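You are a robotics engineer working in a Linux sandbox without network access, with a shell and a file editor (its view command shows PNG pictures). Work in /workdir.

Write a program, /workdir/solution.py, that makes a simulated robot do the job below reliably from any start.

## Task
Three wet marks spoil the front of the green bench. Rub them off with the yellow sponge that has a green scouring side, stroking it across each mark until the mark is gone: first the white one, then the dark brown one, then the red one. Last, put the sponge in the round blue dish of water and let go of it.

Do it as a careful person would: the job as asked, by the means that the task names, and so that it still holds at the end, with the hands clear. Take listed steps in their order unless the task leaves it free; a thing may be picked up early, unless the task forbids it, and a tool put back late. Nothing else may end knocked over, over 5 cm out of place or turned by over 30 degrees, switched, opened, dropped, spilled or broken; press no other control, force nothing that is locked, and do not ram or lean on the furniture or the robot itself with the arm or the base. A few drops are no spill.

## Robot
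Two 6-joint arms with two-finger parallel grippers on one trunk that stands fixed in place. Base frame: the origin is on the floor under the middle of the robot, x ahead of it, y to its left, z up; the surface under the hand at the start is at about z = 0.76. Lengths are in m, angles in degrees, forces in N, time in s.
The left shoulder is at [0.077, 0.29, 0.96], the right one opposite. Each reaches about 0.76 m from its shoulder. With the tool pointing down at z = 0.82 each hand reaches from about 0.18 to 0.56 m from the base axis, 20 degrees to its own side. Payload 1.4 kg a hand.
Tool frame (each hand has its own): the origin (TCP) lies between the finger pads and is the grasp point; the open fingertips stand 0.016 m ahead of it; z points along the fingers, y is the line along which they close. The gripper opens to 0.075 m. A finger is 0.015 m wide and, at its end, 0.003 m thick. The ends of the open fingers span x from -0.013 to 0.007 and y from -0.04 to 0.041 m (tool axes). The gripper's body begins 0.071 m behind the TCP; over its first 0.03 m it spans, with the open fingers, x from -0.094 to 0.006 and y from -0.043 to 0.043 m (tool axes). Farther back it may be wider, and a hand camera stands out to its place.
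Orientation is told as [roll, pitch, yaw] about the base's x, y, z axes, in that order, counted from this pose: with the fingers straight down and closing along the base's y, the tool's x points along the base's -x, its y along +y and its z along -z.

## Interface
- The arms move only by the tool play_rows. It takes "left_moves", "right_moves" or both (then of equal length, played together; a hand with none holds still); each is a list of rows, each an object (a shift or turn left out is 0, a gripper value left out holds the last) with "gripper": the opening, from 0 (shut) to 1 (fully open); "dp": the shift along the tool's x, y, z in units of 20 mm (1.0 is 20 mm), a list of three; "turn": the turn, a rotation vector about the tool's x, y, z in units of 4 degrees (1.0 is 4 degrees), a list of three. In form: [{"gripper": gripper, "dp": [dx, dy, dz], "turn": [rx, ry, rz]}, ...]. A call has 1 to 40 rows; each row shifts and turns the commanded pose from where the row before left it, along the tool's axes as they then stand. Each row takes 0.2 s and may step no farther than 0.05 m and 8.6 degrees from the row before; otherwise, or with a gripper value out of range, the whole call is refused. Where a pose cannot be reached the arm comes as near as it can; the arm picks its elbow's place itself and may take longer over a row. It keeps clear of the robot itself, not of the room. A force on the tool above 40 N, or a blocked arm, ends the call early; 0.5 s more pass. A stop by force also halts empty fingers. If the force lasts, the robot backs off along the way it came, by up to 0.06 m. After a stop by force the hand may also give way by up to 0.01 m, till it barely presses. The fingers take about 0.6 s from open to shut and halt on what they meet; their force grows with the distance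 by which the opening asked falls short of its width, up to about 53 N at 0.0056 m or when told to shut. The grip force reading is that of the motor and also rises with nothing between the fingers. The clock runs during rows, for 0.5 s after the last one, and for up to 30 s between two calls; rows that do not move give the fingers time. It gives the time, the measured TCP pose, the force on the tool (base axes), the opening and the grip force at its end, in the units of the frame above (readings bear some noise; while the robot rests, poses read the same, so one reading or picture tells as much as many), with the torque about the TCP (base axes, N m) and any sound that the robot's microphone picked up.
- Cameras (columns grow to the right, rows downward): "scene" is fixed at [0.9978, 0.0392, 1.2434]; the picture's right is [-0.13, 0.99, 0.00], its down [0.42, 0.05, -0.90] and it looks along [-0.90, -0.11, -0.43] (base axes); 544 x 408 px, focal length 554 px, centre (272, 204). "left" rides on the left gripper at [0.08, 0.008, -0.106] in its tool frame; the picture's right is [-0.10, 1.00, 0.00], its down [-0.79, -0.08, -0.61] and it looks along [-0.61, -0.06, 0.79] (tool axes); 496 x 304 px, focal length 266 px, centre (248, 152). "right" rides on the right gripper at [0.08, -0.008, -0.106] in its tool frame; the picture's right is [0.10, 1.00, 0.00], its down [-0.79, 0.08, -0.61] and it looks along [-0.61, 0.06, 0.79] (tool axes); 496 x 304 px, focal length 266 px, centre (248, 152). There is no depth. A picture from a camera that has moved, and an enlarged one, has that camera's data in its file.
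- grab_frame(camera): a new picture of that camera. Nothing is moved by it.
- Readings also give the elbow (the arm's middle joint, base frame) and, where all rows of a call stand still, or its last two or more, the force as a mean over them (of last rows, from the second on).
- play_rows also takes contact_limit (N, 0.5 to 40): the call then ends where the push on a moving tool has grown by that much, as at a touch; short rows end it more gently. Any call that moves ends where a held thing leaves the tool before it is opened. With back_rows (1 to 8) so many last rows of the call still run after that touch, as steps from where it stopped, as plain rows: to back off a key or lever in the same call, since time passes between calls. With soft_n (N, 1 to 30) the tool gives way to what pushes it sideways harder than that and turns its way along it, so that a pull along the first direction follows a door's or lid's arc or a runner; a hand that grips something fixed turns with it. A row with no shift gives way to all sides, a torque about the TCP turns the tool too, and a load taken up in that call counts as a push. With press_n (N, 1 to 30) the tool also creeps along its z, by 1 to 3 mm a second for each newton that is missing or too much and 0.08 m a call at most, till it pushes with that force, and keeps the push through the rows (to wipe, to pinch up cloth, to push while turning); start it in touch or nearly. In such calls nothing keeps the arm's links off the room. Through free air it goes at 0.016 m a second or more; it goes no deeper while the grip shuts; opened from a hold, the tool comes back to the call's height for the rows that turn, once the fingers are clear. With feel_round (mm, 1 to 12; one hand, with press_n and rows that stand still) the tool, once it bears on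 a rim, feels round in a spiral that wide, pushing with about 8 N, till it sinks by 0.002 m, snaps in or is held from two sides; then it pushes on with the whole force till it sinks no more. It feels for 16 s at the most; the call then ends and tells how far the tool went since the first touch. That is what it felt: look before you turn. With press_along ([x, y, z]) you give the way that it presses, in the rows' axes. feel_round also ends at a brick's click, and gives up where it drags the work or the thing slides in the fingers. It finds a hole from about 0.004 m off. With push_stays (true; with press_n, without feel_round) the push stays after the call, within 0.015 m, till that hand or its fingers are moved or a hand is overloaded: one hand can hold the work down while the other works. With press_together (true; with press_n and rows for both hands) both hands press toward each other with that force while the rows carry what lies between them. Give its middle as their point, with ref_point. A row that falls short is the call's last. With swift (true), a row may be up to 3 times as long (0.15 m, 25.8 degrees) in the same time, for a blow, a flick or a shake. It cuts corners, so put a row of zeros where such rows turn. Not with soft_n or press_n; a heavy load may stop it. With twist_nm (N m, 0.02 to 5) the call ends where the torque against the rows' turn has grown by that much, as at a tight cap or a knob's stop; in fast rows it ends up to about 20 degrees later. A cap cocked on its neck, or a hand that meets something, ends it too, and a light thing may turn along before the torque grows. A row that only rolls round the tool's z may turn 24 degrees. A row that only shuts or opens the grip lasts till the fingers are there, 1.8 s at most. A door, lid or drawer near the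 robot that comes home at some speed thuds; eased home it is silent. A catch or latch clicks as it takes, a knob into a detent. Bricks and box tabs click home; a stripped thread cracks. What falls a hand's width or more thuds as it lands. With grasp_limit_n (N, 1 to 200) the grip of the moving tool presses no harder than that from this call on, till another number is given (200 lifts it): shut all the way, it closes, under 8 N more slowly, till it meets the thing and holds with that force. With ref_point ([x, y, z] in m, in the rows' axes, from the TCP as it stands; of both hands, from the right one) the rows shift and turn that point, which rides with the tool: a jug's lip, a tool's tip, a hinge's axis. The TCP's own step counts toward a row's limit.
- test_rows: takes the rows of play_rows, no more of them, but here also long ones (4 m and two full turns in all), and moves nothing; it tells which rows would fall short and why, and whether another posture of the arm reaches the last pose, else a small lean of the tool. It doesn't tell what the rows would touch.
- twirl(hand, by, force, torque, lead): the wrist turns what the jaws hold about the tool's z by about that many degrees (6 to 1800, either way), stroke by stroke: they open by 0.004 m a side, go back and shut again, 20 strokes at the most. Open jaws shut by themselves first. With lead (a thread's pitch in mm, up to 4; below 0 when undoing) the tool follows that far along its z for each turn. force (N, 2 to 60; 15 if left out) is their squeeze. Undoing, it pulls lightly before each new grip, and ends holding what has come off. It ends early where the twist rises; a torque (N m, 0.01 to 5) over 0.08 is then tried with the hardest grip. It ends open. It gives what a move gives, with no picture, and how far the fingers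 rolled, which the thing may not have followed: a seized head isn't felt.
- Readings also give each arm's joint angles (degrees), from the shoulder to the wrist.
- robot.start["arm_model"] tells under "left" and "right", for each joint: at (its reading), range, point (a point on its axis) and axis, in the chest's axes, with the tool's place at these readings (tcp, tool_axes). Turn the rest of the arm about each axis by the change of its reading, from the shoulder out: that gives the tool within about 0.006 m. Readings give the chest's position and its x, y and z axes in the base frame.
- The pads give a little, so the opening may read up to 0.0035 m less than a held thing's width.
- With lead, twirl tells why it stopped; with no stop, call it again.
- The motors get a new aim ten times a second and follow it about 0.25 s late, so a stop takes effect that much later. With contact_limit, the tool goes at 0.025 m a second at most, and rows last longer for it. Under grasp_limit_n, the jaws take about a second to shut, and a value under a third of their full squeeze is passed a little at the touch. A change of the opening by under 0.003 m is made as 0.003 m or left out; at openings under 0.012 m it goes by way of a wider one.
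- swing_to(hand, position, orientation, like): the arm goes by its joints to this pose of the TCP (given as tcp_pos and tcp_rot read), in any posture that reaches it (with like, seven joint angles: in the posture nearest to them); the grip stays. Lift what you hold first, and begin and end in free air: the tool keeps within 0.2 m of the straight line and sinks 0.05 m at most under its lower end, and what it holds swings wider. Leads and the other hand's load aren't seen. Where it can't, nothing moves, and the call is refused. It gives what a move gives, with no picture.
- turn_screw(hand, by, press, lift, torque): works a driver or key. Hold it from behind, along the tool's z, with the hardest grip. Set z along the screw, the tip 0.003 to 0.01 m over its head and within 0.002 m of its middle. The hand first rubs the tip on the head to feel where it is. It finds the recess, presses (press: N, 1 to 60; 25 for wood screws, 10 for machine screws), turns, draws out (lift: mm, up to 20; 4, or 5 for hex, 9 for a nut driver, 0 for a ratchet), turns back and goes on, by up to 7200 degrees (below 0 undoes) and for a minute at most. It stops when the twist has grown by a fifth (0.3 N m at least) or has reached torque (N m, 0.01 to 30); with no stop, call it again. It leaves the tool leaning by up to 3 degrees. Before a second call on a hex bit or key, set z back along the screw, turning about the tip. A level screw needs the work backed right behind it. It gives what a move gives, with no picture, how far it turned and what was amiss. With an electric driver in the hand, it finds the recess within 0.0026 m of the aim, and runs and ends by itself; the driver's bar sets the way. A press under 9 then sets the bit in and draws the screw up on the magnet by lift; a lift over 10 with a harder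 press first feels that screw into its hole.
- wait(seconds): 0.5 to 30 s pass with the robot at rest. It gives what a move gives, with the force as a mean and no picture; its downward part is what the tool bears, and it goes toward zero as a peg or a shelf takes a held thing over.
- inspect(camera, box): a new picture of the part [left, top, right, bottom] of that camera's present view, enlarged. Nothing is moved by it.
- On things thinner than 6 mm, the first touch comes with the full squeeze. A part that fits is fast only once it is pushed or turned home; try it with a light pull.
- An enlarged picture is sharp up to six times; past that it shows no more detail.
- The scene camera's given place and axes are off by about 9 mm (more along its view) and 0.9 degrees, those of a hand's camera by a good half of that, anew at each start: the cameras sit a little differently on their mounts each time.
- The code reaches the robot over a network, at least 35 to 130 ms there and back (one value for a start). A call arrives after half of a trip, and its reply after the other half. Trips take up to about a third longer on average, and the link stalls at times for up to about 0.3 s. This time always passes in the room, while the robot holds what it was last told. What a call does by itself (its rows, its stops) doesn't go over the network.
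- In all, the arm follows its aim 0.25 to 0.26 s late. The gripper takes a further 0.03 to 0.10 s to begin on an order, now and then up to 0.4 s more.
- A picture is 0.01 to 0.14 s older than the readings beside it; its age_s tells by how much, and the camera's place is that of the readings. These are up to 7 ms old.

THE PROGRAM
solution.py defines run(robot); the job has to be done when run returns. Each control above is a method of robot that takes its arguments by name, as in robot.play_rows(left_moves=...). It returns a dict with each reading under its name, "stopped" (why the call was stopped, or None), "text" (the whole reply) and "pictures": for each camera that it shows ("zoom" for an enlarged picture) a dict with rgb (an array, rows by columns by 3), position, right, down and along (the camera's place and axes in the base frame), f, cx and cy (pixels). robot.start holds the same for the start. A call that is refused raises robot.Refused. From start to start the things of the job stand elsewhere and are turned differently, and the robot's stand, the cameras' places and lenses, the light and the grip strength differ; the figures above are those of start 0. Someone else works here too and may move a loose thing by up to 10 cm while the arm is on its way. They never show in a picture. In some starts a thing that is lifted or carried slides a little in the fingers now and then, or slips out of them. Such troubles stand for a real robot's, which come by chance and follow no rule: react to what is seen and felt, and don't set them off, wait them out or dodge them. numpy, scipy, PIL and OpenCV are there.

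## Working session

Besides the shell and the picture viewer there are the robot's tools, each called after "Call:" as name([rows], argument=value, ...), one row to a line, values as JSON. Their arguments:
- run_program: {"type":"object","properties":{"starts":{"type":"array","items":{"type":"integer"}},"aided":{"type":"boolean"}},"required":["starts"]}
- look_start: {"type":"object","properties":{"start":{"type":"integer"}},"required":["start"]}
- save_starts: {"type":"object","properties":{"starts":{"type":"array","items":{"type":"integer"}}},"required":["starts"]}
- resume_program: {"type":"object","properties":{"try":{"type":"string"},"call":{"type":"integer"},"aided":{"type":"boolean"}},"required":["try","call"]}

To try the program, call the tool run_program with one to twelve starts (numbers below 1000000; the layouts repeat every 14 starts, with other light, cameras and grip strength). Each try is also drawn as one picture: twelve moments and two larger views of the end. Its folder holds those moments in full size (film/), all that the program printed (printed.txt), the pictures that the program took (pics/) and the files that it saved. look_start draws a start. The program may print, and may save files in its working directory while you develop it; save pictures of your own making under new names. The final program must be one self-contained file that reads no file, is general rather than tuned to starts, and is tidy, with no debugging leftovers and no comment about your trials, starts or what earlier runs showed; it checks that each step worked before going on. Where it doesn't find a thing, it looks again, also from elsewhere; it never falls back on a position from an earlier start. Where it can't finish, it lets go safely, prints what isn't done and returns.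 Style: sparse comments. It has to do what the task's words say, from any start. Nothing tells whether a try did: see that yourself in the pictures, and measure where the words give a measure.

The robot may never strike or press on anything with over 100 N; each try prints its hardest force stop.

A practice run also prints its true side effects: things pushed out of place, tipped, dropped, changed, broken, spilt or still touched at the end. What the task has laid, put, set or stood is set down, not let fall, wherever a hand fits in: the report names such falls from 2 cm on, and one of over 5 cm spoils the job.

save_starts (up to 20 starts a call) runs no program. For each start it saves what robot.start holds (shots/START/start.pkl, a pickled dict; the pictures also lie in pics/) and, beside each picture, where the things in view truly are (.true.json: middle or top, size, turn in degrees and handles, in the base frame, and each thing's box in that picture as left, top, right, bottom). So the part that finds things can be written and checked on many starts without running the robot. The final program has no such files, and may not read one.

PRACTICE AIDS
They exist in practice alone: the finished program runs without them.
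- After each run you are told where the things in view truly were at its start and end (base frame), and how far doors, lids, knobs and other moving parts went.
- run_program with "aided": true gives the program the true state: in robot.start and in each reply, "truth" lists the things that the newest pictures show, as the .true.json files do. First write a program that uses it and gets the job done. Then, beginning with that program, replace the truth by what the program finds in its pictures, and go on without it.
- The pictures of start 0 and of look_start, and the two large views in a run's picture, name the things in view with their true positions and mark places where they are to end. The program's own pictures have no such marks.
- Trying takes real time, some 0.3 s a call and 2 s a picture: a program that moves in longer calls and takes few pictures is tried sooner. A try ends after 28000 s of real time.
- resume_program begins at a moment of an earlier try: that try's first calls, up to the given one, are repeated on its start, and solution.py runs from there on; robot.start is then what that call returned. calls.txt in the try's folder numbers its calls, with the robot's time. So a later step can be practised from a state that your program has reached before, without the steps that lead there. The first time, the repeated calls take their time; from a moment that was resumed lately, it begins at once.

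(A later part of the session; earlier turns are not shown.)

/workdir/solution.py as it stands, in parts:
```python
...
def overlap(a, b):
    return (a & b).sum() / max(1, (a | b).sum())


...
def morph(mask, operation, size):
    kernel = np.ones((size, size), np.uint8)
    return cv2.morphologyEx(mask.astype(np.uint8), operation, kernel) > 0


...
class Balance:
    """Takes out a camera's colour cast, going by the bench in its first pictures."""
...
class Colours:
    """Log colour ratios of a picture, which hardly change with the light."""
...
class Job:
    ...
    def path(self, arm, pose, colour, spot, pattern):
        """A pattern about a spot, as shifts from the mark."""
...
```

View /tmp/a.png

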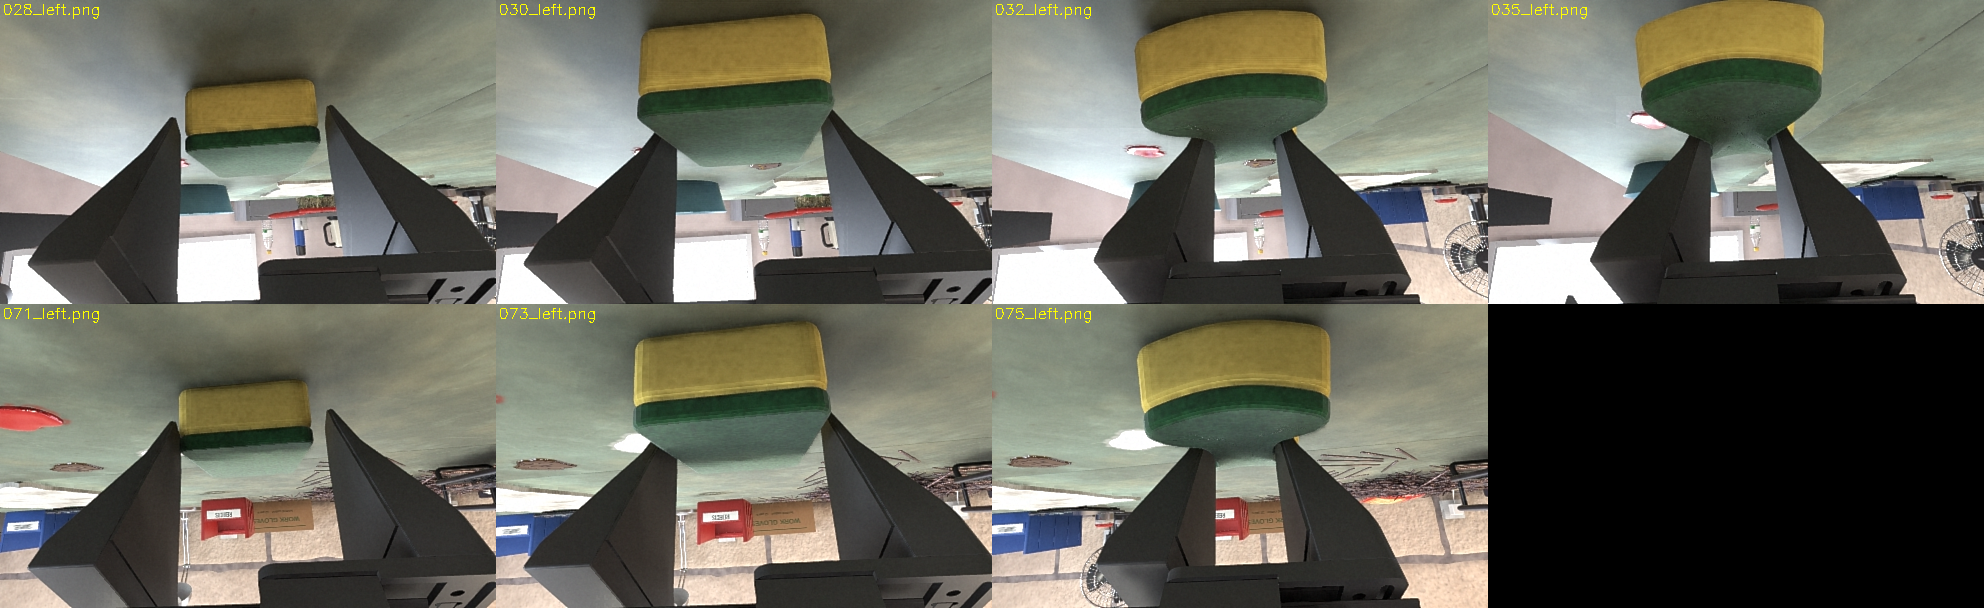

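```bash
cd /workdir; python - <<'E'
import sys,glob,json,numpy as np,os
sys.path.insert(0,'.'); import solution as S
from PIL import Image
def load(p):
    j=json.load(open(p[:-4]+'.json')); d={k:np.array(v) if isinstance(v,list) else v for k,v in j.items()}
    d['rgb']=np.array(Image.open(p).convert('RGB')); return d
b=S.Balance(); M={}
for p in sorted(glob.glob('runs/051_start70005/pics/*_left.png'))[1:]:
    n=int(os.path.basename(p)[:3])
    if n>36: break
    c=S.Colours(b(load(p))); M[n]=S.morph(c.yellow|c.green,S.cv2.MORPH_OPEN,5)[:200,100:400]
print('overlap',S.overlap(M[32],M[35]))
import re
E
python - <<'E'
import ast
s=open('/workdir/solution.py').read(); t=ast.parse(s)
print([ast.unparse(n) for n in t.body if isinstance(n,(ast.Import,ast.ImportFrom))])
print([ast.unparse(n) for n in ast.walk(t) if isinstance(n,ast.Call) and getattr(n.func,'id','') in ('print','open')])
E
cmp solution.py runs/051_start70009/solution.py && cmp solution.py runs/050_start4004/solution.py && echo "file is the one that was tried"
```

```text
overlap 0.7174966711051931
['from contextlib import suppress', 'from itertools import product', 'import cv2', 'import numpy as np', 'from scipy.optimize import least_squares', 'from scipy.spatial.transform import Rotation']
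["print('not done: ' + ', '.join(undone) if undone else 'done')", "print('setback:', trouble)"]
file is the one that was tried
```

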